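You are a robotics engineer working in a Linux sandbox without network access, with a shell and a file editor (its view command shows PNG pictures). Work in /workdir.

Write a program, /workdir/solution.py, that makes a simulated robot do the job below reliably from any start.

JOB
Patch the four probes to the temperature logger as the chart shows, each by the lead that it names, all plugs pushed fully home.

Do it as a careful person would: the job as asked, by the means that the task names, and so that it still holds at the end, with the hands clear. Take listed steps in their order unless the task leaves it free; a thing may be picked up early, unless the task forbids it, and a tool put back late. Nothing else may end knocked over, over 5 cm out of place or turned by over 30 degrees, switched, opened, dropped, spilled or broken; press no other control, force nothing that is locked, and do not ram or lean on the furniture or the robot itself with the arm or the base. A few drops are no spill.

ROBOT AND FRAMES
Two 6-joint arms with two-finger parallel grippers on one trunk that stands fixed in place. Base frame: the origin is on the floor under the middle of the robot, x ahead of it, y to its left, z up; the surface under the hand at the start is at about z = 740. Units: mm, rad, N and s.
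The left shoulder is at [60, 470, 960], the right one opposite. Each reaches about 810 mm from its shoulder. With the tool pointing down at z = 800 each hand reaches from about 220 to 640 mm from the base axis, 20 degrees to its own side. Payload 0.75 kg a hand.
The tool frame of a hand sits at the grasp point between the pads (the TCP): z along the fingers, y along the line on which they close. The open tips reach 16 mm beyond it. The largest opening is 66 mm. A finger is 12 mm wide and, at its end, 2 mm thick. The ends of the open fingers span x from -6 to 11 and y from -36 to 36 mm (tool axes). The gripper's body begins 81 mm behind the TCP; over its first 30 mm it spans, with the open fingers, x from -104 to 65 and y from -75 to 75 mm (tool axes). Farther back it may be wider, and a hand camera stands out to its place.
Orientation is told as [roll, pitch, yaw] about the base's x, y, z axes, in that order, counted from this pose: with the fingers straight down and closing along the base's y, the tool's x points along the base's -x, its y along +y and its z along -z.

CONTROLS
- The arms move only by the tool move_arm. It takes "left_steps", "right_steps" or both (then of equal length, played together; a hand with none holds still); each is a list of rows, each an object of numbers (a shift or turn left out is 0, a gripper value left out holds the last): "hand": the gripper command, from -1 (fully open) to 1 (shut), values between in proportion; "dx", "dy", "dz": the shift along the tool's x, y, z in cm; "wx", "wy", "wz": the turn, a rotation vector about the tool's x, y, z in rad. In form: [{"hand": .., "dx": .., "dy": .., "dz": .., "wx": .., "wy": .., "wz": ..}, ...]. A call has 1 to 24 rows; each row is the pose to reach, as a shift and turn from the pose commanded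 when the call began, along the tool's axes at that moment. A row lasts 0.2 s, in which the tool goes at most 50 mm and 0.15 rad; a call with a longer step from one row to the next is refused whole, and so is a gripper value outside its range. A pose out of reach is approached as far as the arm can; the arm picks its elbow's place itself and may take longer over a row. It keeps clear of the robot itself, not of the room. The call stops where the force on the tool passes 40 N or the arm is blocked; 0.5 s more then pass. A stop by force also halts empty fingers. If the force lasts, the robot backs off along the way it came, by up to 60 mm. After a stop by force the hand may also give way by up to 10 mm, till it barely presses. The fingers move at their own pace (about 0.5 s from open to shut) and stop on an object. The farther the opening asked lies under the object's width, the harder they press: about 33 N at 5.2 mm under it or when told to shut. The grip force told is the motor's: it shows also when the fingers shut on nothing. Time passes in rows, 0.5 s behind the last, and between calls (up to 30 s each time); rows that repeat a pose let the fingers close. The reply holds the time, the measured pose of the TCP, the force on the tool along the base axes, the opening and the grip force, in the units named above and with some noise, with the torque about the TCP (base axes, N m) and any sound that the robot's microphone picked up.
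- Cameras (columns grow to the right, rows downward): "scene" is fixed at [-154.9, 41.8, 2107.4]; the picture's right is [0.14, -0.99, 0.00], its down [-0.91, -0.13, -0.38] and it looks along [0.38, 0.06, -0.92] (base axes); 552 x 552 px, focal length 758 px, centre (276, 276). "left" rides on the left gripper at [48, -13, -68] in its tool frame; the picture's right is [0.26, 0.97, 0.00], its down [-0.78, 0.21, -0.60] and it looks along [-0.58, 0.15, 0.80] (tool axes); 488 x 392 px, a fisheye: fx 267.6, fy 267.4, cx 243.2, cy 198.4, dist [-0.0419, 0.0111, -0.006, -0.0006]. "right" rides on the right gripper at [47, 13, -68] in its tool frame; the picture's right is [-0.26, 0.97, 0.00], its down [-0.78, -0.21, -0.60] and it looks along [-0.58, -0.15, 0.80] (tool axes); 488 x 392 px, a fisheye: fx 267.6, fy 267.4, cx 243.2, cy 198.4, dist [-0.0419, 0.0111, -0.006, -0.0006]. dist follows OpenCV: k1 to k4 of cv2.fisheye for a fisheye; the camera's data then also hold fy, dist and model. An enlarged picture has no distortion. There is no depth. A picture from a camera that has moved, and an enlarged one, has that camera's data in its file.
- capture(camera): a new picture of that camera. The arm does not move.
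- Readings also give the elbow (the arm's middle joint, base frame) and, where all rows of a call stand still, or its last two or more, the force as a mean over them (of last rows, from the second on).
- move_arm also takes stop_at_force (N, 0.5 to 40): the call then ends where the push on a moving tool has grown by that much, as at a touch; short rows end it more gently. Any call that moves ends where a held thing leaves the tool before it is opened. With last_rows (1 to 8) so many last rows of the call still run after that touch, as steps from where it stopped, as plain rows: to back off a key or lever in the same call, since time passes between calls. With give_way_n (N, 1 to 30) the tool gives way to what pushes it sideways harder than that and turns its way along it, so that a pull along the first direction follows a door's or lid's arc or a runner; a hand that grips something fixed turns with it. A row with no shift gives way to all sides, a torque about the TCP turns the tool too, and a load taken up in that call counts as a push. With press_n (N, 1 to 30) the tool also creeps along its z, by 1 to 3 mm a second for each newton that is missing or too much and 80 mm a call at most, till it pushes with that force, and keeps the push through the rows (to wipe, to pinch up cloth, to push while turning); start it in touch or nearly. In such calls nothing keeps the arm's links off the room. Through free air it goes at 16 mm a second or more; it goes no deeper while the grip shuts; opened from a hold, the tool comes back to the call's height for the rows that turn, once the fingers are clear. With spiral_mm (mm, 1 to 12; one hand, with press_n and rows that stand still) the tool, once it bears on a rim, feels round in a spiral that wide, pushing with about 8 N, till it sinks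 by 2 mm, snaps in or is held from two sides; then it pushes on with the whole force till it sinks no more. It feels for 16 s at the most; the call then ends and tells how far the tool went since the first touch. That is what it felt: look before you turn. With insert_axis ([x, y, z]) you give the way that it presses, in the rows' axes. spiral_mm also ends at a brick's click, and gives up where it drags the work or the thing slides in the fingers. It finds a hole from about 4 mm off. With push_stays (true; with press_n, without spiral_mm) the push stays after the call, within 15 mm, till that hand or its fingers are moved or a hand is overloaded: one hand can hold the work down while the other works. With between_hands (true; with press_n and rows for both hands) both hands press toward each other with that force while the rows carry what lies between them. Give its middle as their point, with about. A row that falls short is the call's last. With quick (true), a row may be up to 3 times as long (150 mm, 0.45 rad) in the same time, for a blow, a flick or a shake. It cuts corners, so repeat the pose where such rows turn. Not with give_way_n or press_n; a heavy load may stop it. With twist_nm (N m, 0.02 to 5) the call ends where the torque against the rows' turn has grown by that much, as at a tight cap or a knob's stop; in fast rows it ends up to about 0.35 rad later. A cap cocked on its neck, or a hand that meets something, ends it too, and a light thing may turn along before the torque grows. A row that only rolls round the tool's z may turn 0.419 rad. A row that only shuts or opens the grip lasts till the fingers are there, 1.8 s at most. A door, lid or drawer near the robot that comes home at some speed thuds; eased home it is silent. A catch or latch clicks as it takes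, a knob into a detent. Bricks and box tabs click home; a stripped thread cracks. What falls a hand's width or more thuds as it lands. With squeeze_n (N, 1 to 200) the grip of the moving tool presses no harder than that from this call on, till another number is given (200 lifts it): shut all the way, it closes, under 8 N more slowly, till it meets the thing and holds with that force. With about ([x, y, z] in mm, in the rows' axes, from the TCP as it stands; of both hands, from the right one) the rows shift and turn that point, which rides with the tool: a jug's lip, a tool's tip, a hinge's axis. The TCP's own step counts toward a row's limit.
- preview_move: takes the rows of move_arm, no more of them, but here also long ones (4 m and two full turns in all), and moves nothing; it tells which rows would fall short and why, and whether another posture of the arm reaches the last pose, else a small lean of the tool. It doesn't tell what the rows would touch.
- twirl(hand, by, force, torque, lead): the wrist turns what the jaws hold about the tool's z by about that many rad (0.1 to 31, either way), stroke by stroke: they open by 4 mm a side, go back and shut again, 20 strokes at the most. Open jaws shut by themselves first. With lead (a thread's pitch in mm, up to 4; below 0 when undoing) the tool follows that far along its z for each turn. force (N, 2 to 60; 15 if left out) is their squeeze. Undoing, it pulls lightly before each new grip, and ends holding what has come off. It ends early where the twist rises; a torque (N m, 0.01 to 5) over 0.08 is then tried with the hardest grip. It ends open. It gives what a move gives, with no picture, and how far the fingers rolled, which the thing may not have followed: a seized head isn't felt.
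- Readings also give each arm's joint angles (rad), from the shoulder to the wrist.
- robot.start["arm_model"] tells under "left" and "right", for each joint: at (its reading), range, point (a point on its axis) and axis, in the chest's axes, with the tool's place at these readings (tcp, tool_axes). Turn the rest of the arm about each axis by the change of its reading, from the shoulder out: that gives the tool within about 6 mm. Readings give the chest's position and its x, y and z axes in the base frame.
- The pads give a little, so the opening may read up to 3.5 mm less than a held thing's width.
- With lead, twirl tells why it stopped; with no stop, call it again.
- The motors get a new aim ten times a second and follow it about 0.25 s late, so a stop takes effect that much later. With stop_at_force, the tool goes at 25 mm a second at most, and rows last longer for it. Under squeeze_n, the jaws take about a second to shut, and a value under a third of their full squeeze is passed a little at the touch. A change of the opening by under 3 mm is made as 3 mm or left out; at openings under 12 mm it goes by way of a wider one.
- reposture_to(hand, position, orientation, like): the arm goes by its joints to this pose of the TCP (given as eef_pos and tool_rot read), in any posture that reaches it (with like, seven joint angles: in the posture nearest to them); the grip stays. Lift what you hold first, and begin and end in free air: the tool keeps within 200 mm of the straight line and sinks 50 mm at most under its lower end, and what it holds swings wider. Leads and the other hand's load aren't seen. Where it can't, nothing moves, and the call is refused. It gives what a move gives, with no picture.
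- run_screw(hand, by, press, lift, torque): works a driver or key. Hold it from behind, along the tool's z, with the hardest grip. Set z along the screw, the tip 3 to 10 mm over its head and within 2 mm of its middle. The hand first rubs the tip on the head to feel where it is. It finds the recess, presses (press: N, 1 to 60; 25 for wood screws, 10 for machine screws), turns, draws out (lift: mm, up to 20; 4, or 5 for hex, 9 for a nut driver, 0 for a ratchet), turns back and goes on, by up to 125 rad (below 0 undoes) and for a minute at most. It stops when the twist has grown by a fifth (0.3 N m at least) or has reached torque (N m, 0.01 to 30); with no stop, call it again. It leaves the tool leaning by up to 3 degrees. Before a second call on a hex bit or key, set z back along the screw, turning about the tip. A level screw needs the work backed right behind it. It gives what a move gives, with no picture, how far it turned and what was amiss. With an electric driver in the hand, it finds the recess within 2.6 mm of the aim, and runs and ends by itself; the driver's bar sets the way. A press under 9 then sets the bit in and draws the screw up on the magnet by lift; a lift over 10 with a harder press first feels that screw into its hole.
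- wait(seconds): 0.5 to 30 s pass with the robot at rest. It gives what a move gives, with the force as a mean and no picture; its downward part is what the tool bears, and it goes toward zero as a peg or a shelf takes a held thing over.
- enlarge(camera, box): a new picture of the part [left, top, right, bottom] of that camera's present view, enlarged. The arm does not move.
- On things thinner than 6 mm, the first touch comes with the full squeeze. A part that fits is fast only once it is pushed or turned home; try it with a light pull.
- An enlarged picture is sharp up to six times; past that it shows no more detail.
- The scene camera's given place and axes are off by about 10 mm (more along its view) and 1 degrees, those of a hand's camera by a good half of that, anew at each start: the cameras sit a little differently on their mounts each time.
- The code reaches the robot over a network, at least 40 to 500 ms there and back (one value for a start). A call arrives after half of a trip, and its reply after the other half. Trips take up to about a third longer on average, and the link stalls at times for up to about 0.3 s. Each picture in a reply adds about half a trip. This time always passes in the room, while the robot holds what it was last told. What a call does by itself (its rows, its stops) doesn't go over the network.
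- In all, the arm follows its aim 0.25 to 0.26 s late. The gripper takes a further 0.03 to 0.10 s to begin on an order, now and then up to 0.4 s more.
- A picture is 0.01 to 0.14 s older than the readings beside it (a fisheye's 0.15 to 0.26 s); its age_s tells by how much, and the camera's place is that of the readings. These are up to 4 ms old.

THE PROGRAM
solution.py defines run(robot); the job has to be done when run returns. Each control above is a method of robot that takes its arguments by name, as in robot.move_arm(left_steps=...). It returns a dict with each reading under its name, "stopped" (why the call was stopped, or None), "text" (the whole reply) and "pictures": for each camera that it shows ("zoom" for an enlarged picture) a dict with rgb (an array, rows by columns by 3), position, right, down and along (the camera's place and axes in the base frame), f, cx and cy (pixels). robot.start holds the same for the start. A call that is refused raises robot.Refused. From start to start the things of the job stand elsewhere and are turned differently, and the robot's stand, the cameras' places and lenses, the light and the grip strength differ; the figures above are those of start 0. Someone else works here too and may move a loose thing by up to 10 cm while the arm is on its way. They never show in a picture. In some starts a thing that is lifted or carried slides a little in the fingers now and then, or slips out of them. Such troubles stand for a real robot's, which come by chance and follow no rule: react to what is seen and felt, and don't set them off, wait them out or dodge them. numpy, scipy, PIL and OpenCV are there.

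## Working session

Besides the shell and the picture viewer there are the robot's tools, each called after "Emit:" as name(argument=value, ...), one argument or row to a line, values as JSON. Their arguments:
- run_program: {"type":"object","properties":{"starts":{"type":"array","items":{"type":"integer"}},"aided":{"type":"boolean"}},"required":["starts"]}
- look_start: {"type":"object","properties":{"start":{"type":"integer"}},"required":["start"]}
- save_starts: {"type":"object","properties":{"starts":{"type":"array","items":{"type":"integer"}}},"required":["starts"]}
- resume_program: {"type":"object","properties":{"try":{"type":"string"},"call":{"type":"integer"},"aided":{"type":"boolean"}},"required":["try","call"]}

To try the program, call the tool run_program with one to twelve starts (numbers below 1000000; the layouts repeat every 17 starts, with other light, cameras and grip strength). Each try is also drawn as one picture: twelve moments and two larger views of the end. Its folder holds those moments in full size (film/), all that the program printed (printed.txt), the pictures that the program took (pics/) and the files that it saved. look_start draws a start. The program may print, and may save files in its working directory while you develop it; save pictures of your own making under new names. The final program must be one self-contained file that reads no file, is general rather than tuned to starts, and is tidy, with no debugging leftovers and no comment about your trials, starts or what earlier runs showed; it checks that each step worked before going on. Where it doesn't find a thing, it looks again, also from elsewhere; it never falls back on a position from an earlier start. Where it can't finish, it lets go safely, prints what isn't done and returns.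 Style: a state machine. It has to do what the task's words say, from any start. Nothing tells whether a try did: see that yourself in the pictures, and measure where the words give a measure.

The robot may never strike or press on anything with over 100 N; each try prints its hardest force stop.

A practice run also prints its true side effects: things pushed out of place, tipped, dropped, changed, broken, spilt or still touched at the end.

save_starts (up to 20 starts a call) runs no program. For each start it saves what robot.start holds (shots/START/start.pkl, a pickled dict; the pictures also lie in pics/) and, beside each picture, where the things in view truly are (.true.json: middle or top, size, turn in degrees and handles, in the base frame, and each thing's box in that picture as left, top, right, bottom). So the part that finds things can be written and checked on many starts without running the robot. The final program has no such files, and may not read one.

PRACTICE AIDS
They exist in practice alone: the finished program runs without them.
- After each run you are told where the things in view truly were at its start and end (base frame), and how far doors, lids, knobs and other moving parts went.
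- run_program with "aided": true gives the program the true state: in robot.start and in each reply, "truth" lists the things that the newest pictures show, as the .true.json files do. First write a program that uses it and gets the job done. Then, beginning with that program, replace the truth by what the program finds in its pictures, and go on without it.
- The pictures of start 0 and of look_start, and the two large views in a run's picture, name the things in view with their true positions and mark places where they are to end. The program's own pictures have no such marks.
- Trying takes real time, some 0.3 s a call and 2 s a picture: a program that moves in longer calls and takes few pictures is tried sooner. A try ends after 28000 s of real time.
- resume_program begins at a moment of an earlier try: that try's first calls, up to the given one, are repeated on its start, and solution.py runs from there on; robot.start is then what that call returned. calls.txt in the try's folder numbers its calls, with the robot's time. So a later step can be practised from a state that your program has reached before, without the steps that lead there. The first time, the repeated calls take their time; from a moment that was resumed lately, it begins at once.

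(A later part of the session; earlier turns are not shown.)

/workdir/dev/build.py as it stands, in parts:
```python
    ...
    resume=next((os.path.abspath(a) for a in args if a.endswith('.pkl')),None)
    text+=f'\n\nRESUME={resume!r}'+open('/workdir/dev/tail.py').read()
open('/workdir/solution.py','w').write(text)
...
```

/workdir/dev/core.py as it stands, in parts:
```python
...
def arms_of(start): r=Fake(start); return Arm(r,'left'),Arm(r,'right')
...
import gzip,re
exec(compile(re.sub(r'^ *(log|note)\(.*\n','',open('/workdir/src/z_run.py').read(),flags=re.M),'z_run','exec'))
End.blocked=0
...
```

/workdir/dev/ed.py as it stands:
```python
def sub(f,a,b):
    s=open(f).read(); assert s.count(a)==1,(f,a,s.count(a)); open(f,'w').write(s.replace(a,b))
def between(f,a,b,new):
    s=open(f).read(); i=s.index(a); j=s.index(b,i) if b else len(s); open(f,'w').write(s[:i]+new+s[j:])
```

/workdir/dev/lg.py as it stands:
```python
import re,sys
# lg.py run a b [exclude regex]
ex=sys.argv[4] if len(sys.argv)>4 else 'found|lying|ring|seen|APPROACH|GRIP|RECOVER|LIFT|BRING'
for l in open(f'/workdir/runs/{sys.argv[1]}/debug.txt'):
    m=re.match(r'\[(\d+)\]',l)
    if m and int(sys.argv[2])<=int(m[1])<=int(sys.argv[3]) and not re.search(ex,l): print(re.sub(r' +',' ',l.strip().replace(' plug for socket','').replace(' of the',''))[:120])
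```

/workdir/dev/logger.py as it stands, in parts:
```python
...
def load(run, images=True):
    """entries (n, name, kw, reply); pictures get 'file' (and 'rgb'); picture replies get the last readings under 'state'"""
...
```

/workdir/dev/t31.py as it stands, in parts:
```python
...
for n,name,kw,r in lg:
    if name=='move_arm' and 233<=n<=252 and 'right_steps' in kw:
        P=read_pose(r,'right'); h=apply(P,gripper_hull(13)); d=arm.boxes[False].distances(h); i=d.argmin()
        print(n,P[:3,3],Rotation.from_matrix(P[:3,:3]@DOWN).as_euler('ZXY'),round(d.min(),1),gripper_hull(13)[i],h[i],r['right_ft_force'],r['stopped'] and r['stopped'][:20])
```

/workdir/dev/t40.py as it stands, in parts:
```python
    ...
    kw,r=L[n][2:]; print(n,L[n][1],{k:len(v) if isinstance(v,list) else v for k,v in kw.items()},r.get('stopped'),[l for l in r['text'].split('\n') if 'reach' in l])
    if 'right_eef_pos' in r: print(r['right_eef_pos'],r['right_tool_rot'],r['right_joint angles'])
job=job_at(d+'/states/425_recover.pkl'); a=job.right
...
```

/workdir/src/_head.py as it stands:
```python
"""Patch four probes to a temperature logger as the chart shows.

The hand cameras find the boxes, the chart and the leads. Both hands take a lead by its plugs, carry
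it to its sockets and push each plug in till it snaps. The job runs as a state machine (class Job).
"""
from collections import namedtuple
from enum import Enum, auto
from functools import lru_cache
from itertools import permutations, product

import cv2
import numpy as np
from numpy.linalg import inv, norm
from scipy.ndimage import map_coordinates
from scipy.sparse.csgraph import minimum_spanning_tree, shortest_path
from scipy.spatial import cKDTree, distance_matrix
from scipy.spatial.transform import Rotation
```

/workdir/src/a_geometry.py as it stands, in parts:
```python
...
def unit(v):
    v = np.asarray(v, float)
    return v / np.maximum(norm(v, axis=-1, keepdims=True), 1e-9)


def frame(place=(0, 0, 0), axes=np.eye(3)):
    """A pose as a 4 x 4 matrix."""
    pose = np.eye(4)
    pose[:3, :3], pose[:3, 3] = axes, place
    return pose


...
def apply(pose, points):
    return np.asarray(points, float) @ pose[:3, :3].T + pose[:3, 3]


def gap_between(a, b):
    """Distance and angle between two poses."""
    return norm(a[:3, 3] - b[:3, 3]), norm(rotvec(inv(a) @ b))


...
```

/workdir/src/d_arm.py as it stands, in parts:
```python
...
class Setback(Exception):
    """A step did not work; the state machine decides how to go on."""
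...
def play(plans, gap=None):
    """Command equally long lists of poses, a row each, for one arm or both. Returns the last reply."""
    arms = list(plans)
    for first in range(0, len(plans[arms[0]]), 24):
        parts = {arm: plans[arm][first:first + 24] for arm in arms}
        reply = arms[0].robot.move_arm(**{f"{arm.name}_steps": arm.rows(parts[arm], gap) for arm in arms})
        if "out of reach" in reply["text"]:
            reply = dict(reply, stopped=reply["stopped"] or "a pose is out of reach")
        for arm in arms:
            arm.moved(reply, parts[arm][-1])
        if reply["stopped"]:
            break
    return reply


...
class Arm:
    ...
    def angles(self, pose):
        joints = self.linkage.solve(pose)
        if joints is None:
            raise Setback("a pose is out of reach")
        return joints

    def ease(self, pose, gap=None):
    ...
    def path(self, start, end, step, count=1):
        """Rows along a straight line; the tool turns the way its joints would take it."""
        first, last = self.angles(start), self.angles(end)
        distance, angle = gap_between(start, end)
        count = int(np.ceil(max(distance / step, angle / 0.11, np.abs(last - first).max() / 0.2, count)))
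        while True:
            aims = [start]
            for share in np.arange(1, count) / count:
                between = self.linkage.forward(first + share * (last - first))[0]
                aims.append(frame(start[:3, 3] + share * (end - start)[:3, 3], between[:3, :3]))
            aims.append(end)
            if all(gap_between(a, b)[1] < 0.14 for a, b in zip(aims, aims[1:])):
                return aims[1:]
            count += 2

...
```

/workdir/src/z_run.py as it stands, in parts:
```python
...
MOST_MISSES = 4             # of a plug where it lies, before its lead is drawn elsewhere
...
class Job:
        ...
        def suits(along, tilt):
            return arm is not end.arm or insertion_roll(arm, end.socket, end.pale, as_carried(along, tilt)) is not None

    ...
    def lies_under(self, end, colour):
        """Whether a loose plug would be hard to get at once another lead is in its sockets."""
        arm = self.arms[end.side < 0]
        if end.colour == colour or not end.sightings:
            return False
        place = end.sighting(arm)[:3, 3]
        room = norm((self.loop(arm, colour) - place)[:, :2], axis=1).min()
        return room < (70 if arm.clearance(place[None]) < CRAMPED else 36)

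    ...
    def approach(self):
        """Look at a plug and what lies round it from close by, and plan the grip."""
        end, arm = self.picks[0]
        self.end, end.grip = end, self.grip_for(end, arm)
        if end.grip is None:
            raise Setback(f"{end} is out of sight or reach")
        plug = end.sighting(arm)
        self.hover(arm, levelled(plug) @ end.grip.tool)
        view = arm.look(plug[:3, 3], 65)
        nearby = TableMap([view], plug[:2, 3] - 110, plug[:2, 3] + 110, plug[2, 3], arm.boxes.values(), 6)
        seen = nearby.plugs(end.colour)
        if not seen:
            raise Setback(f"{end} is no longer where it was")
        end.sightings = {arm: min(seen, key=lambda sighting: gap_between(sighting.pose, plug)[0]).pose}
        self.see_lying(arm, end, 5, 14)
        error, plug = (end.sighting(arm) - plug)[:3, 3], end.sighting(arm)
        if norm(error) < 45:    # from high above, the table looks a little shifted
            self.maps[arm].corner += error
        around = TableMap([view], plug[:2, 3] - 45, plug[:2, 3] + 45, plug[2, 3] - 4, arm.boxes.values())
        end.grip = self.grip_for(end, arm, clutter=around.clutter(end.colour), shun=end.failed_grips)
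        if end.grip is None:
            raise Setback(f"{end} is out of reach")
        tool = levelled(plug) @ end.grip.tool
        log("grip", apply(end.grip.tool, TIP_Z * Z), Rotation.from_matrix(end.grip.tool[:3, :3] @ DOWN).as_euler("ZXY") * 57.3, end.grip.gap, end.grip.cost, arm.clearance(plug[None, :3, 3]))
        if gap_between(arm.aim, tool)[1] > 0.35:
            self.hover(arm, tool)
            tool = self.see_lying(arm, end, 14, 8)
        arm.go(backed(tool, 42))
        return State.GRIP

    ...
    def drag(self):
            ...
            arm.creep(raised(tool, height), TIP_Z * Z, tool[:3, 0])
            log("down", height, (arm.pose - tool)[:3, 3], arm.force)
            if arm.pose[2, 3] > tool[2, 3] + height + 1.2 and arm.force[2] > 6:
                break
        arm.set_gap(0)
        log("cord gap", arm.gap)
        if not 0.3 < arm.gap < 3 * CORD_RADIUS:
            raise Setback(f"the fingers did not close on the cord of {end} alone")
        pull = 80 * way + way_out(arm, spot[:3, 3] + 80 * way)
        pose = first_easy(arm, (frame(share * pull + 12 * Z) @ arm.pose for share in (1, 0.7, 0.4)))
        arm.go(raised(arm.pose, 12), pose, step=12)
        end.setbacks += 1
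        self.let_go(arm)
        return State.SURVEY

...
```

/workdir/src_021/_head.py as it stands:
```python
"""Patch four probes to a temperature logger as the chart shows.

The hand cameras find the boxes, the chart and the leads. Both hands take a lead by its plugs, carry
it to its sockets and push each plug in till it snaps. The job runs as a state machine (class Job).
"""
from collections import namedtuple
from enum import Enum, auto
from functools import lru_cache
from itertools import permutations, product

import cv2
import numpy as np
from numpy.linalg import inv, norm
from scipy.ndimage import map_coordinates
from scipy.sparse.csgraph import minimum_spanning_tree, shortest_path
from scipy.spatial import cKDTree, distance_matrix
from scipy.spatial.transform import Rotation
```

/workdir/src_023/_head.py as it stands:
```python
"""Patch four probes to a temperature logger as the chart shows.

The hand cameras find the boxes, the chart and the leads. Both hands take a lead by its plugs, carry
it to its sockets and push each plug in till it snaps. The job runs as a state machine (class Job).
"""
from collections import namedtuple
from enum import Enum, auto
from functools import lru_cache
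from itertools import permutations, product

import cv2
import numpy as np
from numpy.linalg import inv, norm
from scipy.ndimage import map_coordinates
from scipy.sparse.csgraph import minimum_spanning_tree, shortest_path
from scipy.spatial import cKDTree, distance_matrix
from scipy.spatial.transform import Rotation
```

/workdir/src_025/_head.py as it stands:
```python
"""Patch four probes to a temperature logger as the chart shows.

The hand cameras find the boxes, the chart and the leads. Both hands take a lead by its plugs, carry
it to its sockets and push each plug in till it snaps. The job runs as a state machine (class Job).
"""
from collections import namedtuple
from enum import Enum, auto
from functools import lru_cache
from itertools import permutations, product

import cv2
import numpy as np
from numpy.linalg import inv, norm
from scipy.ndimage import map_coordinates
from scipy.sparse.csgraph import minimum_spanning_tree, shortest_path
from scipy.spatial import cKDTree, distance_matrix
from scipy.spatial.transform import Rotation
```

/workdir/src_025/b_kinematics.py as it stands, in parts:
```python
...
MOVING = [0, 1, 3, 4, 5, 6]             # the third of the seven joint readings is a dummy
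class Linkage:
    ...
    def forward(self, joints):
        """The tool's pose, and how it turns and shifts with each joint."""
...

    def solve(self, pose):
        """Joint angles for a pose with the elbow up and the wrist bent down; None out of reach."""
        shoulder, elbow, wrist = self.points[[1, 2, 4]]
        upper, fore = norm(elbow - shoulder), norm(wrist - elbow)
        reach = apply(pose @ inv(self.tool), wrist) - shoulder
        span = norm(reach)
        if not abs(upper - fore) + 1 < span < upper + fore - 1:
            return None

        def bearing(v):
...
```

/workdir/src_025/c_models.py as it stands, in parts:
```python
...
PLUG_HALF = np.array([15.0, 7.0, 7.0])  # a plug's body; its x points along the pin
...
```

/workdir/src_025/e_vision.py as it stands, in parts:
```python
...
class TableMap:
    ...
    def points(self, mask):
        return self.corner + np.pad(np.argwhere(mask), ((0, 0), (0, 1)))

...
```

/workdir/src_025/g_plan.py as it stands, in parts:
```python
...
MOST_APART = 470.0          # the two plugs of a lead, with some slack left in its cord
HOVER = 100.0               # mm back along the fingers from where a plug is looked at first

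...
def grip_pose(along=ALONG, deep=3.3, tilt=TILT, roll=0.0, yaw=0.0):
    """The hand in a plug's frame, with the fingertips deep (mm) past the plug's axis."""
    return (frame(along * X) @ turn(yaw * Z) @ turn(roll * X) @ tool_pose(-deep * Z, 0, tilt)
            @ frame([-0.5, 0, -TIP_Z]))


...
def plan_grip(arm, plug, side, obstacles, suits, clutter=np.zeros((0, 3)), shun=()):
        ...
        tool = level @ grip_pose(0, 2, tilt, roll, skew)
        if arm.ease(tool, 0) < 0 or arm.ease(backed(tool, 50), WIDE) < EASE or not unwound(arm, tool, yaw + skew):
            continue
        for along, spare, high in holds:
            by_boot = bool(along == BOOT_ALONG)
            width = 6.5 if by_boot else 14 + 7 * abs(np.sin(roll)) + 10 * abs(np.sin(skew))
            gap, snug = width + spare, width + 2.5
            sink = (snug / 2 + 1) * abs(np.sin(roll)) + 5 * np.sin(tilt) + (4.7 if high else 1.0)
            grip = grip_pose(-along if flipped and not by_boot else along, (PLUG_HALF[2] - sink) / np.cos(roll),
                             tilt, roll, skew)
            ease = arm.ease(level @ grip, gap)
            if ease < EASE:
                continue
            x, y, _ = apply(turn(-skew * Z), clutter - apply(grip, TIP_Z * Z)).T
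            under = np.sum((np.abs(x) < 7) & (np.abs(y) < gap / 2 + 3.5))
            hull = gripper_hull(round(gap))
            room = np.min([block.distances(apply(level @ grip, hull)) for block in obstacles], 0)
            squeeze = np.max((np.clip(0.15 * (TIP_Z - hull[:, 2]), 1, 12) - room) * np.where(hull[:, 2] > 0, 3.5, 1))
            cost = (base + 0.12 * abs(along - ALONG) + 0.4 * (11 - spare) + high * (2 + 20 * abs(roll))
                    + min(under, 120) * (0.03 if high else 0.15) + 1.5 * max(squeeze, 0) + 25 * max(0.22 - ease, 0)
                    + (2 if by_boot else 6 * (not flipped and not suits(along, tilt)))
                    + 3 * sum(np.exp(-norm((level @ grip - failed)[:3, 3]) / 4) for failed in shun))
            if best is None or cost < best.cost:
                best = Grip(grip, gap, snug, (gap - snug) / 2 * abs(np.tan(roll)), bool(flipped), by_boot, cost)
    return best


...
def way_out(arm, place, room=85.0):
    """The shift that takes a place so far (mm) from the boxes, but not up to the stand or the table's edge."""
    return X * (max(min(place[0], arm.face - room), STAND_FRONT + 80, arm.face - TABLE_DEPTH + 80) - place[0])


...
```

```bash
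cd /workdir && cat > /tmp/e1.py <<'EOF'
import sys; sys.path.insert(0,'/workdir/dev')
from ed import *
K='/workdir/src/b_kinematics.py'; A='/workdir/src/d_arm.py'; P='/workdir/src/g_plan.py'; R='/workdir/src/z_run.py'
sub(K,'''    def solve(self, pose):
''','''    def drawn_in(self, pose):
        """A pose, drawn toward the shoulder if the arm would have to stretch quite straight for it."""
        shoulder, elbow, wrist = self.points[[1, 2, 4]]
        reach = apply(pose @ inv(self.tool), wrist) - shoulder
        excess = norm(reach) - norm(elbow - shoulder) - norm(wrist - elbow) + 1.1
        return frame(-max(excess, 0) * unit(reach)) @ pose

    def solve(self, pose):
''')
sub(A,'''        joints = self.linkage.solve(pose)
        if joints is None:
            raise Setback("a pose is out of reach")
        return joints
''','''        nearest = self.linkage.drawn_in(pose)
        joints = self.linkage.solve(nearest)
        if joints is None or gap_between(nearest, pose)[0] > 15:
            raise Setback("a pose is out of reach")
        return joints
''')
sub(A,'''                between = self.linkage.forward(first + share * (last - first))[0]
                aims.append(frame(start[:3, 3] + share * (end - start)[:3, 3], between[:3, :3]))
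''','''                axes = self.linkage.forward(first + share * (last - first))[0][:3, :3]
                aims.append(self.linkage.drawn_in(frame(start[:3, 3] + share * (end - start)[:3, 3], axes)))
''')
sub(A,'''            if all(gap_between(a, b)[1] < 0.14 for a, b in zip(aims, aims[1:])):
''','''            if all(np.all(np.less(gap_between(a, b), (48, 0.14))) for a, b in zip(aims, aims[1:])):
''')
sub(P,'''            grip = grip_pose(-along if flipped and not by_boot else along,''','''            over = sink + snug / 2 * abs(np.sin(roll)) - 2 * PLUG_HALF[2] - 0.5     # the upper finger, over the top
            grip = grip_pose(-along if flipped and not by_boot else along,''')
sub(P,'''                    + (2 if by_boot else 6 * (not flipped and not suits(along, tilt)))
''','''                    + 12 * max(over, 0) + (2 if by_boot else 6 * (not flipped and not suits(along, tilt)))
''')
sub(P,'''HOVER = 100.0 ''','''MOST_COST = 45.0            # of a grip that is worth trying; the fingers would meet a box in a worse one
HOVER = 100.0 ''')
sub(R,'''        return room < (70 if arm''','''        return room < (125 if arm''')
sub(R,'''        if end.grip is None:
            raise Setback(f"{end} is out of reach")
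''','''        if end.grip is None or end.grip.cost > MOST_COST:
            end.misses = MOST_MISSES
            raise Setback(f"{end} cannot be gripped where it lies")
''')
sub(R,'''        pull = 80 * way + way_out(arm, spot[:3, 3] + 80 * way)
''','''        pull = 80 * way + way_out(arm, spot[:3, 3] + 80 * way, 170)
''')
EOF
python3 /tmp/e1.py && python3 dev/build.py && python3 dev/lg.py 025_start1001 0 2000 'found|ring|tip |held|press|lying|off |socket [(]|bias' | grep -n -E 'SETBACK|DRAG' | cut -c1-150
```

```text
81:[180] SETBACK the yellow 3 logger does not line up with its socket
87:[196] SETBACK the yellow 3 logger does not line up with its socket
93:[210] SETBACK the yellow 3 logger does not line up with its socket
99:[224] SETBACK the yellow 3 logger does not line up with its socket
121:[262] SETBACK the yellow 3 logger does not line up with its socket
127:[276] SETBACK the yellow 3 logger does not line up with its socket
133:[290] SETBACK the yellow 3 logger does not line up with its socket
139:[304] SETBACK the yellow 3 logger does not line up with its socket
158:[332] DRAG the blue 4 logger
159:[332] SETBACK the cord blue 4 logger is nowhere to be gripped
173:[352] DRAG the blue 4 logger
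174:[352] SETBACK the cord blue 4 logger is nowhere to be gripped
188:[372] DRAG the blue 4 logger
189:[372] SETBACK the cord blue 4 logger is nowhere to be gripped
203:[392] DRAG the blue 4 logger
204:[392] SETBACK the cord blue 4 logger is nowhere to be gripped
218:[412] DRAG the blue 4 logger
219:[412] SETBACK the cord blue 4 logger is nowhere to be gripped
```

```bash
cd /workdir && python3 dev/lg.py 025_start1001 150 226 'found' | cut -c1-170 | head -120
```

```text
[150] held [-2.6 0.7 15.4] [-0.8 3.2 17.5] -0.05 12.8
[150] ring [-0.5 1.3 -0.7] 0.91 53
[150] tip [-14.7 -0.8 2.6] [0. 0.1 0.4] F [-5.9 2.7 1. ]
[152] held [-2.6 0.7 15.3] [-0.7 3.3 17.6] -0.05 12.8
[152] ring [-0.1 0.5 -0. ] 0.84 45
[152] tip [-7. -0.7 0.7] [-0. 0.2 -0.3] F [-4.8 3. 1.1]
[154] held [-2.6 0.7 15.4] [-0.8 3.2 17.5] -0.06 12.8
[154] ring [ 0.1 -0.1 0.1] 0.84 45
[154] tip [-5.1 0.1 -1. ] [ 0.2 -0.3 0. ] F [-2.8 1.5 1.7]
[156] held [-2.7 0.7 15.5] [-0.8 3.2 17.4] -0.06 12.8
[156] ring [-0.2 0.4 -0.3] 0.79 38
[156] tip [-2.8 1.3 -0.7] [-0.3 -0. 0.1] F [-3. 2.5 0.8]
[156] PUSH the yellow 1 probe box
[157] press 3.0 (1, 0, 0) [ 2.8 0.6 -0.1] [-8.1 2.7 2.4] None None
[158] press 5.81 (3, 0, 0) [ 5.6 1. -0.4] [-11.8 4.7 6.7] None None
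[159] press 8.56 (6, 0, 0) [ 6.7 1.3 -0.5] [-18.1 6.3 5. ] None None
[160] press 9.7 (10, 0, 0) [ 7.1 1.6 -0.4] [-18.6 3.4 4.3] None None
[161] press 10.0 (13, 0, 0) [ 7.2 1.3 -0.4] [-22. 6.7 3.2] None None
[162] press 10.0 (16, 0, 0) [ 9.3 1.8 -0.3] [-21.9 3.7 -1.1] None None
[163] press 10.0 (18, 0, 0) [11.1 1.7 -0.8] [-24.3 4.7 -1.6] snap None
[164] press 11.1 (0, 0, 0) [11.1 1.2 -0.9] [-1.8 -1. 0.6] None None
[165] held [-2.4 0.7 15.3] [-0.4 3.2 18.3] -0.05 12.8
[165] ring [-0.2 1.7 0.1] 0.96 24
[165] tip [11. -0.3 -1.2] [0.1 1.1 0.6] F [-1.8 -1. 0.6]
[165] bias left [-1.8 0.1 3.4]
[165] RELEASE the yellow 1 probe box
[168] BRING None
[169] held [-4.3 -0.7 19.7] [-3.6 -0.1 19.3] 0.05 13.0
[170] ALIGN the yellow 3 logger
[172] held [-4.5 -0.5 20. ] [-3.9 -0.3 18.9] 0.05 12.8
[172] ring [0.3 0.7 0.2] 1.0 21
[172] tip [-23.8 4.5 6.3] [ 0.4 -0.8 0.9] F [0.8 1. 3. ]
[174] held [-4.3 -0.4 19.7] [-3.6 -0.1 19. ] 0.05 12.8
[174] ring [-0. 0.3 -0.1] 1.0 11
[174] tip [-16.5 -0.9 -0.7] [ 0.2 0.7 -0.1] F [-5.8 -5. 1.3]
[176] held [-4.2 -0.7 19.4] [-3.5 0.1 19.3] 0.06 12.8
[176] ring [0.3 0.8 0.2] 1.0 22
[176] tip [-14.3 2.5 -1.4] [-0.1 0.9 -0.4] F [-9.4 -4.2 0.7]
[178] held [-4.1 -0.7 19.5] [-3.4 0.1 19.5] 0.05 12.8
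[178] ring [-0.1 -0.4 -0. ] 1.0 35
[178] tip [-11.3 7.6 -0.1] [0.3 0.2 0.8] F [-8.1 -1.8 1. ]
[180] held [-4.2 -0.8 19.7] [-3.5 -0.1 19.8] 0.05 12.8
[180] ring [ 0. -0. 0.] 0.0 1
[180] tip [ 0.5 -3.5 0.1] [-0. -0.2 -0.3] F [-8.2 1.6 4.4]
[180] SETBACK the yellow 3 logger does not line up with its socket
[180] RECOVER the yellow 3 logger
[181] press -4.5 (-2, 0, 0) [-0.6 -4.3 -0.4] [ 4.5 5.1 -3.5] None None
[182] press -5.56 (-5, 0, 0) [-7.3 -2.6 -3.8] [ 3.6 2.2 -3.1] None None
[183] press -18 (0, 0, 0) [-9. -7.8 -3.8] [ 6.5 6.9 -3.9] None None
[183] LIFT None
[183] room 85
[184] BRING None
[185] held [-4.1 -0.5 19.3] [-3.3 0.2 19.5] 0.04 12.8
[186] ALIGN the yellow 3 logger
[188] held [-4.2 -0.7 19.5] [-3.5 0. 19.4] 0.06 12.8
[188] ring [-0.2 -0.5 -0.2] 1.0 25
[188] tip [-23.9 5.2 5.4] [ 0.5 -0.2 0. ] F [-0.4 0.6 2.8]
[190] held [-4.3 -0.7 19.6] [-3.6 -0. 19.3] 0.06 12.8
[190] ring [0.2 0.4 0.2] 1.0 12
[190] tip [-15.5 0.6 3.1] [ 0.6 -0.7 0.4] F [-0.4 1.2 1.9]
[192] held [-4.3 -0.7 19.6] [-3.6 0. 19. ] 0.05 12.8
[192] ring [0.3 0.7 0.2] 1.0 19
[192] tip [-10.1 0.8 -0.7] [0. 0. 0.] F [-7.4 -4. 1.4]
[194] held [-4.3 -0.8 19.9] [-3.7 -0.2 19.6] 0.05 12.8
[194] ring [-0.1 -0.1 -0.1] 1.0 24
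[194] tip [-8.6 3.1 -0.8] [0. 0.7 0.3] F [-7.7 -4.4 0.9]
[196] held [-4.3 -0.8 19.8] [-3.7 -0.2 19.5] 0.04 12.8
[196] ring [0.2 0.1 0.2] 1.0 25
[196] tip [-6.2 4.6 -0. ] [0.3 0.2 0.4] F [-7.6 -1.5 1.8]
[196] SETBACK the yellow 3 logger does not line up with its socket
[196] RECOVER the yellow 3 logger
[197] press -18 (0, 0, 0) [-9.6 -5.7 -4. ] [ 6.3 7.2 -3.4] None None
[197] LIFT None
[197] room 85
[198] BRING None
[199] held [-4.1 -0.5 19.4] [-3.4 0.1 19.5] 0.04 12.8
[200] ALIGN the yellow 3 logger
[202] held [-4.1 -0.7 19.6] [-3.4 0. 19.7] 0.07 12.8
[202] ring [-0.4 -0.8 -0.4] 1.0 23
[202] tip [-22.5 5.5 6.6] [ 0.4 0.1 -0.1] F [0.5 1.5 3.5]
[204] held [-4.3 -0.7 19.6] [-3.6 -0. 19.2] 0.06 12.8
[204] ring [0.3 0.3 0.4] 1.0 11
[204] tip [-14.3 -0.8 2.1] [ 0.5 -0.7 -0.1] F [-0.2 -0.4 2.8]
[206] held [-4.3 -0.7 19.6] [-3.6 0. 19. ] 0.06 12.8
[206] ring [0.3 0.5 0.3] 1.0 15
[206] tip [-11.6 -0.5 -2.3] [-0.4 0. 0.1] F [-5.2 -4.5 2.3]
[208] held [-4.3 -0.8 19.8] [-3.6 -0.2 19.5] 0.05 12.8
[208] ring [-0.1 -0.1 -0.2] 1.0 28
[208] tip [-8.6 3.7 -1.4] [-0.1 1. 0.3] F [-7.5 -4. 1. ]
[210] held [-4.3 -0.9 19.8] [-3.7 -0.2 19.5] 0.05 12.8
[210] ring [0.2 0.1 0.2] 1.0 26
[210] tip [-6.1 4. -1. ] [0.1 0.4 0.2] F [-6.2 -1.4 1.4]
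[210] SETBACK the yellow 3 logger does not line up with its socket
[210] RECOVER the yellow 3 logger
[211] press -18 (0, 0, 0) [-9.8 -8. -4.1] [ 6.7 6.3 -3.2] None None
[211] LIFT None
[211] room 85
[212] BRING None
[213] held [-4.1 -0.6 19.6] [-3.4 0. 19.8] 0.06 12.8
[214] ALIGN the yellow 3 logger
[216] held [-4.2 -0.7 19.6] [-3.5 0. 19.4] 0.06 12.8
[216] ring [-0.2 -0.2 -0.3] 1.0 25
[216] tip [-24.7 5.7 6.2] [ 0.5 -0.5 0.2] F [0.7 0.5 2.5]
[218] held [-4.2 -0.7 19.6] [-3.6 -0. 19.2] 0.05 12.8
[218] ring [0.1 0.1 0.1] 1.0 13
[218] tip [-14. -0.1 1.9] [ 0.2 -0.3 -0.2] F [-6.4 -4.7 0.4]
[220] held [-4.2 -0.8 19.7] [-3.6 -0.1 19.6] 0.05 12.8
[220] ring [-0. -0. -0.] 1.0 16
[220] tip [-9.9 -0.1 -0.5] [-0.2 0.7 -0.3] F [-7.2 -5.8 2.1]
[222] held [-4.3 -0.8 19.8] [-3.6 -0.2 19.4] 0.05 12.8
[222] ring [ 0.1 0.5 -0.1] 1.0 21
[222] tip [-8.4 1. -0.7] [ 0.2 0.2 -0. ] F [-7.4 -3.7 2. ]
[224] held [-4.3 -0.9 19.9] [-3.7 -0.2 19.5] 0.04 12.8
[224] ring [0.2 0.2 0.2] 1.0 26
[224] tip [-6.3 2.9 -2.4] [0.1 0.2 0.5] F [-9.7 -4.7 0.7]
[224] SETBACK the yellow 3 logger does not line up with its socket
[224] RECOVER the yellow 3 logger
[225] press -18 (0, 0, 0) [-10.1 -4.2 -2.6] [ 5.9 6. -3.5] None None
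[225] LIFT None
[225] room 85
```

```bash
cd /workdir && python3 dev/lg.py 025_start1001 40 345 'found|ring|tip |held|press|lying|off |socket [(]|bias' | grep -E 'ALIGN|PUSH|LAY|seen|ranks|SETBACK' | cut -c1-170; cat dev/pics.py; ls runs/025_start1001 runs/025_start1001/pics | head -30; cat dev/core.py
```

```text
[46] seen [('y', 1, array([391., 395., 758.])), ('y', -1, array([ 445., -153., 751.])), ('r', 1, array([316., 161., 758.
[46] ranks [('r', (0, True, 1, np.int64(1))), ('y', (0, True, 0, np.int64(1))), ('g', (0, True, 0, np.int64(1))), ('b', 
[61] LAY_DOWN the yellow 3 logger
[71] seen [('y', 1, array([390., 320., 758.])), ('y', -1, array([ 316., -227., 751.])), ('r', 1, array([316., 161., 758.
[71] ranks [('r', (0, True, 2, np.int64(1))), ('y', (0, True, 0, np.int64(1))), ('g', (0, True, 1, np.int64(0))), ('b', 
[101] LAY_DOWN the blue 4 logger
[108] LAY_DOWN the blue 3 probe box
[118] seen [('y', 1, array([390., 327., 758.])), ('y', -1, array([ 323., -214., 751.])), ('r', 1, array([316., 160., 758
[118] ranks [('r', (0, True, 1, np.int64(0))), ('y', (0, True, 1, np.int64(0))), ('g', (0, True, 1, np.int64(0))), ('b',
[146] ALIGN the yellow 1 probe box
[156] PUSH the yellow 1 probe box
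[170] ALIGN the yellow 3 logger
[180] SETBACK the yellow 3 logger does not line up with its socket
[186] ALIGN the yellow 3 logger
[196] SETBACK the yellow 3 logger does not line up with its socket
[200] ALIGN the yellow 3 logger
[210] SETBACK the yellow 3 logger does not line up with its socket
[214] ALIGN the yellow 3 logger
[224] SETBACK the yellow 3 logger does not line up with its socket
[227] LAY_DOWN the yellow 3 logger
[237] seen [('y', -1, array([ 285., -182., 751.])), ('r', 1, array([311., 151., 758.])), ('r', -1, array([ 382., -386., 
[237] ranks [('r', (0, True, 1, np.int64(1))), ('y', (0, False, 1, np.int64(0))), ('g', (0, True, 1, np.int64(1))), ('b'
[252] ALIGN the yellow 3 logger
[262] SETBACK the yellow 3 logger does not line up with its socket
[266] ALIGN the yellow 3 logger
[276] SETBACK the yellow 3 logger does not line up with its socket
[280] ALIGN the yellow 3 logger
[290] SETBACK the yellow 3 logger does not line up with its socket
[294] ALIGN the yellow 3 logger
[304] SETBACK the yellow 3 logger does not line up with its socket
[307] LAY_DOWN the yellow 3 logger
[317] seen [('y', -1, array([ 296., -166., 751.])), ('r', 1, array([312., 151., 758.])), ('r', -1, array([ 382., -386., 
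[317] ranks [('r', (0, True, 2, np.int64(0))), ('y', (1, False, 0, np.int64(0))), ('g', (0, True, 1, np.int64(1))), ('b'
[322] seen [('y', -1, array([ 294., -164., 751.])), ('r', 1, array([314., 150., 758.])), ('r', -1, array([ 380., -384., 
[322] ranks [('r', (0, True, 3, np.int64(0))), ('y', (1, False, 0, np.int64(0))), ('g', (0, True, 1, np.int64(1))), ('b'
[327] seen [('y', -1, array([ 300., -165., 751.])), ('r', 1, array([297., 174., 758.])), ('r', -1, array([ 386., -385., 
[327] ranks [('r', (0, True, 2, np.int64(0))), ('y', (1, False, 0, np.int64(0))), ('g', (0, True, 1, np.int64(0))), ('b'
[332] seen [('y', -1, array([ 294., -167., 751.])), ('r', 1, array([316., 140., 758.])), ('r', -1, array([ 379., -384., 
[332] ranks [('r', (0, True, 2, np.int64(0))), ('y', (1, False, 0, np.int64(0))), ('g', (0, True, 1, np.int64(0))), ('b'
[332] SETBACK the cord blue 4 logger is nowhere to be gripped
[337] seen [('y', -1, array([ 296., -166., 751.])), ('r', 1, array([311., 150., 758.])), ('r', -1, array([ 381., -385., 
[337] ranks [('r', (0, True, 2, np.int64(0))), ('y', (1, False, 0, np.int64(0))), ('g', (0, True, 1, np.int64(0))), ('b'
[342] seen [('y', -1, array([ 294., -165., 751.])), ('r', 1, array([314., 149., 758.])), ('r', -1, array([ 379., -386., 
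[342] ranks [('r', (0, True, 3, np.int64(0))), ('y', (1, False, 0, np.int64(0))), ('g', (0, True, 1, np.int64(0))), ('b'
import sys; sys.path.insert(0,'/workdir/dev')
from core import *
lg=load('runs/'+sys.argv[1],False); want=[int(x) for x in sys.argv[2].split(',')]; W=int(sys.argv[3]) if len(sys.argv)>3 else 480
ims=[]
for n,name,kw,r in lg:
    if name!='note' and n in want:
        for c,p in r['pictures'].items():
            im=cv2.imread(p['file']); k=W/max(im.shape[:2]); im=cv2.resize(im,None,fx=k,fy=k,interpolation=cv2.INTER_AREA); o=np.zeros((W,W,3),np.uint8); o[:im.shape[0],:im.shape[1]]=im
            cv2.putText(o,f"{n} {kw.get('camera',c)}",(4,16),0,.55,(0,0,255),2); ims.append(o)
C=max(1,min(len(ims),1500//W))
while len(ims)%C: ims.append(np.zeros((W,W,3),np.uint8))
cv2.imwrite('dev/o.png',np.vstack([np.hstack(ims[i:i+C]) for i in range(0,len(ims),C)]))
runs/025_start1001:
calls.txt
debug.txt
film
film.png
log.pkl
pics
printed.txt
solution.py
states

runs/025_start1001/pics:
000_left.json
000_left.png
000_right.json
000_right.png
000_scene.json
000_scene.png
002_zoom.json
002_zoom.png
003_zoom.json
003_zoom.png
005_zoom.json
005_zoom.png
006_zoom.json
006_zoom.png
010_zoom.json
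010_zoom.png
011_zoom.json
011_zoom.png
import glob, sys, os, pickle
sys.path.insert(0,'/workdir/dev')
for _f in ['/workdir/src/_head.py']+sorted(glob.glob('/workdir/src/[a-y]_*.py')):
    exec(compile(open(_f).read(),_f,'exec'))
from logger import load, rgb
def log(*a): pass
from mont import mont
np.set_printoptions(precision=3,suppress=True,linewidth=170)
def read_pose(r,h): return frame(r[h+'_eef_pos'], Rotation.from_euler('xyz', r[h+'_tool_rot']).as_matrix() @ np.diag([-1.,1,-1]))
def draw(view, pose, outline, found=None, im=None, k=1):
    if im is None: im=cv2.resize(view.rgb[:,:,::-1].clip(0,255).astype(np.uint8),None,fx=k,fy=k,interpolation=cv2.INTER_CUBIC)
    px=view.project(apply(pose,outline[:,0]))
    for i,q in enumerate(px):
        if abs(q).max()<5000: cv2.circle(im,tuple((((q+0.5)*k-0.5)*16).astype(int)),10,(0,255,0) if found is None or found[i] else (255,0,255),-1,cv2.LINE_AA,4)
    return im
class Fake:
    def __init__(s,start): s.start=start
def arms_of(start): r=Fake(start); return Arm(r,'left'),Arm(r,'right')
def shot(k): return pickle.load(open(f'/workdir/shots/{k}/start.pkl','rb'))
def views(run,balance=True):
    """zoom views of a run, with the noted camera fixes"""
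    log=load(run); arms={a.name:a for a in arms_of(log[0][3])}; out=[]
    for n,name,tag,d in log:
        if name=='note' and tag=='fix':
            arms[d[0]].fix=d[1]
            if len(d)>3: arms[d[0]].balance=d[3]
    for n,name,kw,r in log:
        if name=='enlarge' and kw['camera'] in arms:
            a=arms[kw['camera']]; v=View(r['pictures']['zoom'],a.fix); v.tool=v.pose@inv(a.mount@a.fix); v.gap=r['state'][a.name+'_finger_gap']; v.n=n; v.arm=a; v.state=r['state']
            if balance: v.rgb=v.rgb*a.balance.astype(np.float32)
            out.append(v)
    return out
import gzip,re
exec(compile(re.sub(r'^ *(log|note)\(.*\n','',open('/workdir/src/z_run.py').read(),flags=re.M),'z_run','exec'))
End.blocked=0
class _U(pickle.Unpickler):
    def persistent_load(s,p): return None if p=='robot' else globals()[p[4:]]
def job_at(path):
    with gzip.open(path,'rb') as f: return _U(f).load()
def view_of(entry,arm,boxes=True):
    n,name,kw,r=entry
    v=View(rgb(r['pictures']['zoom']),arm.fix); v.tool=v.pose@inv(arm.mount@arm.fix); v.gap=r['state'][arm.name+'_finger_gap']; v.n=n; v.state=r['state']
    t=table_tint(v,arm.boxes.values()); v.rgb=v.rgb*(arm.balance if t is None else t).astype(np.float32); return v
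def seated_cases(runs):
    out=[]
    for d in runs:
        lg={e[0]:e for e in load(d,False) if e[1]=='enlarge'}
        for f in sorted(glob.glob(d+'/states/*_release.pkl'),key=lambda s:int(s.split('/')[-1].split('_')[0])):
            n=int(f.split('/')[-1].split('_')[0]); job=job_at(f); e=job.end
            out.append((d[5:],n,e,view_of(lg[n],e.arm)))
    return out
```

```bash
cd /workdir && python3 dev/pics.py 025_start1001 172,178,180,194,196,222 480 && cat > /tmp/j.py <<'EOF'
import sys; sys.path.insert(0,'/workdir/dev')
from core import *
lg=load('runs/025_start1001',False)
L,R=arms_of(lg[0][3])
aim=None
for n,name,kw,r in lg:
    if name=='move_arm' and 169<=n<=197:
        s=r['state']
        print(n,list(kw),len(kw.get('right_steps',[])),np.round(np.array(s['right_joint angles'])[MOVING],3),np.round(s['right_eef_pos'],1),s['right_ft_force'],s['right_torque'],r.get('stopped'), r.get('text','')[:80].replace('\n',' '))
print(R.linkage.limits.T)
EOF
python3 /tmp/j.py
```

```text
Traceback (most recent call last):
  File "/tmp/j.py", line 4, in <module>
    L,R=arms_of(lg[0][3])
        ~~~~~~~^^^^^^^^^^
  File "/workdir/dev/core.py", line 18, in arms_of
    def arms_of(start): r=Fake(start); return Arm(r,'left'),Arm(r,'right')
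                                              ~~~^^^^^^^^^^
  File "/workdir/src/d_arm.py", line 67, in __init__
    self.lens_size = np.array(start["pictures"][name]["rgb"].shape[1::-1])
                              ~~~~~~~~~~~~~~~~~~~~~~~^^^^^^^
KeyError: 'rgb'
```

View /workdir/dev/o.png

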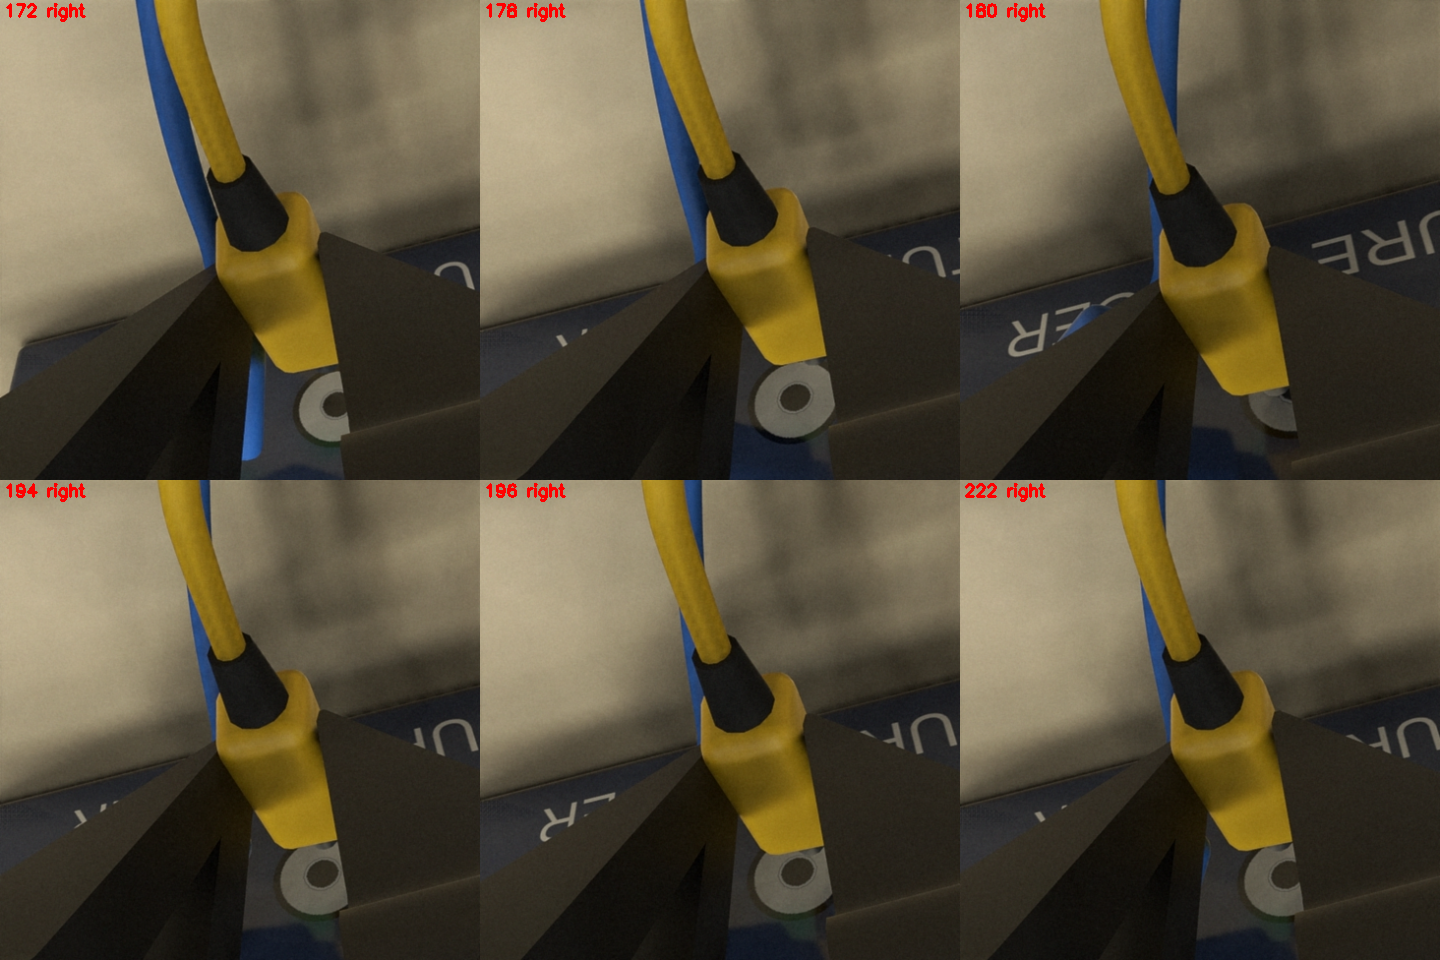

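```bash
cd /workdir && python3 dev/lg.py 025_start1001 71 146 'found|lying|off |socket [(]|bias' | cut -c1-230; ls runs/025_start1001/film; grep -n '' runs/025_start1001/debug.txt | grep 'seen' | sed -n '3,5p;12,30p' | sed 's/array//g' | cut -c1-330
```

```text
[71] seen [('y', 1, array([390., 320., 758.])), ('y', -1, array([ 316., -227., 751.])), ('r', 1, array([316., 161., 758.
[71] ranks [('r', (0, True, 2, np.int64(1))), ('y', (0, True, 0, np.int64(1))), ('g', (0, True, 1, np.int64(0))), ('b', 
[71] APPROACH None
[74] grip [-2.5 0.2 0.7] [-14.3 -22.9 -22.9] 30.2 5.98 38.92
[75] GRIP the blue 3 probe box
[82] pre [-0.1 -0.8 -4. ] [-1.1 0.2 5.5]
[84] at [-0.1 -0.9 -2.4] [-4.4 0.1 9.2]
[85] gap 15.0
[87] slid 13.0 [ 7.2 -4. 5.3]
[88] held [-0.9 0.8 21.4] [-0.9 -2.7 18. ] 0.05 13.0
[88] APPROACH the blue 3 probe box
[91] grip [ 2.5 0.3 -2.9] [180. -5.7 -22.9] 25.7 12.42 53.53
[92] GRIP the blue 4 logger
[97] at [ 0.4 -1.1 -1.3] [-8.7 -2.8 5. ]
[98] gap 13.0
[100] slid 12.8 [ 6.9 0.1 -2.4]
[101] held [-3.9 -0.2 14.6] [ 1.4 4.4 -21.8] -0.03 12.8
[101] LAY_DOWN the blue 4 logger
[103] laid [ 299.7 -269.1 748.6] [-0.1 -4. 13.5]
[106] LIFT None
[106] room 85
[107] BRING None
[108] held [-1.1 0.8 21.8] [-1.3 -3. 18.4] 0.04 13.0
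[108] LAY_DOWN the blue 3 probe box
[110] laid [319.7 303.4 748.1] [-0.9 -1. 7.4]
[113] LIFT None
[113] room 85
[113] BRING None
[113] SURVEY None
[118] seen [('y', 1, array([390., 327., 758.])), ('y', -1, array([ 323., -214., 751.])), ('r', 1, array([316., 160., 758
[118] ranks [('r', (0, True, 1, np.int64(0))), ('y', (0, True, 1, np.int64(0))), ('g', (0, True, 1, np.int64(0))), ('b',
[118] APPROACH None
[121] grip [-2.5 0. -3.9] [ -0. 0. -22.9] 25.0 0.0 131.46
[122] GRIP the yellow 1 probe box
[127] at [-0.3 -0.5 -2. ] [-1.6 -1.7 8.6]
[128] gap 13.0
[130] held [-2.2 0.6 14.7] [-0.1 3.7 18.1] -0.04 13.0
[130] APPROACH the yellow 1 probe box
[133] grip [-2.5 0. -0.2] [ -0. 0. -22.9] 25.0 2.96 163.42
[134] GRIP the yellow 3 logger
[139] at [ 1.6 -0.5 -3.6] [1. 4.3 8.2]
[140] gap 13.0
[142] held [-3.8 -0.7 19. ] [-3. 0.4 20.4] 0.02 13.0
[142] LIFT the yellow 3 logger
[142] room 85
[143] BRING the yellow 3 logger
[144] held [-2.6 0.7 15.3] [-0.7 3.3 17.5] -0.05 12.8
[145] held [-4.2 -0.8 19.6] [-3.5 -0. 19.8] 0.03 13.0
[146] ALIGN the yellow 1 probe box
00_0s.png
01_35s.png
02_63s.png
03_103s.png
04_151s.png
05_190s.png
06_265s.png
07_330s.png
08_460s.png
09_635s.png
10_708s.png
11_826s.png
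93:[118] seen [('y', 1, ([390., 327., 758.])), ('y', -1, ([ 323., -214.,  751.])), ('r', 1, ([316., 160., 758.])), ('r', -1, ([ 381., -386.,  751.])), ('b', 1, ([342., 318., 758.])), ('b', -1, ([ 306., -234.,  751.])), ('g', 1, ([332., 253., 758.])), ('g', -1, ([ 356., -278.,  751.]))]
293:[237] seen [('y', -1, ([ 285., -182.,  751.])), ('r', 1, ([311., 151., 758.])), ('r', -1, ([ 382., -386.,  751.])), ('b', 1, ([301.,  71., 758.])), ('b', -1, None), ('g', 1, ([332., 254., 758.])), ('g', -1, ([ 352., -282.,  751.]))]
436:[317] seen [('y', -1, ([ 296., -166.,  751.])), ('r', 1, ([312., 151., 758.])), ('r', -1, ([ 382., -386.,  751.])), ('b', 1, ([242., -59., 751.])), ('b', -1, None), ('g', 1, ([331., 255., 758.])), ('g', -1, ([ 353., -283.,  751.]))]
457:[352] seen [('y', -1, ([ 294., -167.,  751.])), ('r', 1, ([316., 141., 758.])), ('r', -1, ([ 378., -385.,  751.])), ('b', 1, ([ 247., -142.,  751.])), ('b', -1, None), ('g', 1, ([337., 246., 758.])), ('g', -1, ([ 350., -283.,  751.]))]
466:[357] seen [('y', -1, ([ 296., -166.,  751.])), ('r', 1, ([312., 151., 758.])), ('r', -1, ([ 381., -385.,  751.])), ('b', 1, ([ 249., -140.,  751.])), ('b', -1, None), ('g', 1, ([332., 255., 758.])), ('g', -1, ([ 352., -282.,  751.]))]
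468:[362] seen [('y', -1, ([ 294., -164.,  751.])), ('r', 1, ([314., 149., 758.])), ('r', -1, ([ 381., -386.,  751.])), ('b', 1, ([ 247., -138.,  751.])), ('b', -1, None), ('g', 1, ([334., 254., 758.])), ('g', -1, ([ 351., -280.,  751.]))]
470:[367] seen [('y', -1, ([ 300., -165.,  751.])), ('r', 1, ([298., 174., 758.])), ('r', -1, ([ 386., -385.,  751.])), ('b', 1, ([ 254., -141.,  751.])), ('b', -1, None), ('g', 1, ([317., 273., 758.])), ('g', -1, ([ 357., -282.,  751.]))]
472:[372] seen [('y', -1, ([ 294., -167.,  751.])), ('r', 1, ([316., 141., 758.])), ('r', -1, ([ 379., -386.,  751.])), ('b', 1, ([ 247., -142.,  751.])), ('b', -1, None), ('g', 1, ([337., 246., 758.])), ('g', -1, ([ 350., -283.,  751.]))]
481:[377] seen [('y', -1, ([ 296., -166.,  751.])), ('r', 1, ([312., 151., 758.])), ('r', -1, ([ 382., -386.,  751.])), ('b', 1, ([ 250., -141.,  751.])), ('b', -1, None), ('g', 1, ([332., 255., 758.])), ('g', -1, ([ 352., -282.,  751.]))]
483:[382] seen [('y', -1, ([ 294., -164.,  751.])), ('r', 1, ([314., 150., 758.])), ('r', -1, None), ('b', 1, ([ 248., -138.,  751.])), ('b', -1, None), ('g', 1, ([334., 254., 758.])), ('g', -1, ([ 351., -280.,  751.]))]
485:[387] seen [('y', -1, ([ 300., -165.,  751.])), ('r', 1, ([298., 174., 758.])), ('r', -1, ([ 386., -385.,  751.])), ('b', 1, ([ 255., -142.,  751.])), ('b', -1, None), ('g', 1, ([317., 273., 758.])), ('g', -1, ([ 357., -282.,  751.]))]
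487:[392] seen [('y', -1, ([ 294., -167.,  751.])), ('r', 1, ([316., 141., 758.])), ('r', -1, ([ 380., -386.,  751.])), ('b', 1, ([ 248., -141.,  751.])), ('b', -1, None), ('g', 1, ([337., 246., 758.])), ('g', -1, ([ 351., -283.,  751.]))]
496:[397] seen [('y', -1, ([ 296., -166.,  751.])), ('r', 1, ([311., 150., 758.])), ('r', -1, ([ 381., -386.,  751.])), ('b', 1, ([ 250., -140.,  751.])), ('b', -1, None), ('g', 1, ([331., 254., 758.])), ('g', -1, ([ 352., -282.,  751.]))]
498:[402] seen [('y', -1, ([ 294., -164.,  751.])), ('r', 1, ([314., 149., 758.])), ('r', -1, None), ('b', 1, ([ 248., -139.,  751.])), ('b', -1, None), ('g', 1, ([334., 254., 758.])), ('g', -1, ([ 350., -279.,  751.]))]
500:[407] seen [('y', -1, ([ 300., -165.,  751.])), ('r', 1, ([298., 174., 758.])), ('r', -1, ([ 386., -385.,  751.])), ('b', 1, ([ 256., -142.,  751.])), ('b', -1, None), ('g', 1, ([317., 273., 758.])), ('g', -1, ([ 357., -282.,  751.]))]
502:[412] seen [('y', -1, ([ 294., -167.,  751.])), ('r', 1, ([316., 140., 758.])), ('r', -1, ([ 379., -386.,  751.])), ('b', 1, ([ 250., -143.,  751.])), ('b', -1, None), ('g', 1, ([337., 246., 758.])), ('g', -1, ([ 350., -283.,  751.]))]
511:[417] seen [('y', -1, ([ 296., -167.,  751.])), ('r', 1, ([312., 150., 758.])), ('r', -1, ([ 382., -386.,  751.])), ('b', 1, ([ 252., -142.,  751.])), ('b', -1, None), ('g', 1, ([332., 254., 758.])), ('g', -1, ([ 352., -282.,  751.]))]
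513:[422] seen [('y', -1, ([ 265., -172.,  751.])), ('r', 1, ([314., 149., 758.])), ('r', -1, ([ 380., -383.,  751.])), ('b', 1, ([ 397., -130.,  751.])), ('b', -1, ([ 240., -135.,  751.])), ('g', 1, ([333., 253., 758.])), ('g', -1, ([ 351., -279.,  751.]))]
536:[446] seen [('y', -1, ([ 265., -175.,  751.])), ('r', 1, ([311., 151., 758.])), ('r', -1, ([ 382., -386.,  751.])), ('b', 1, ([408., 139., 758.])), ('b', -1, ([ 209., -179.,  751.])), ('g', 1, ([331., 254., 758.])), ('g', -1, ([ 334., -194.,  751.]))]
613:[507] seen [('y', -1, ([ 303., -170.,  751.])), ('r', 1, ([310., 152., 758.])), ('r', -1, ([ 382., -386.,  751.])), ('b', -1, ([ 317., -277.,  751.])), ('g', 1, ([331., 254., 758.])), ('g', -1, ([ 340., -196.,  751.]))]
665:[544] seen [('y', -1, ([ 303., -170.,  751.])), ('r', 1, ([310., 151., 758.])), ('r', -1, ([ 381., -385.,  751.])), ('g', 1, ([331., 254., 758.])), ('g', -1, ([ 340., -196.,  751.]))]
771:[617] seen [('y', -1, ([ 298., -154.,  751.])), ('g', 1, ([331., 254., 758.])), ('g', -1, ([ 315., -155.,  751.]))]
```

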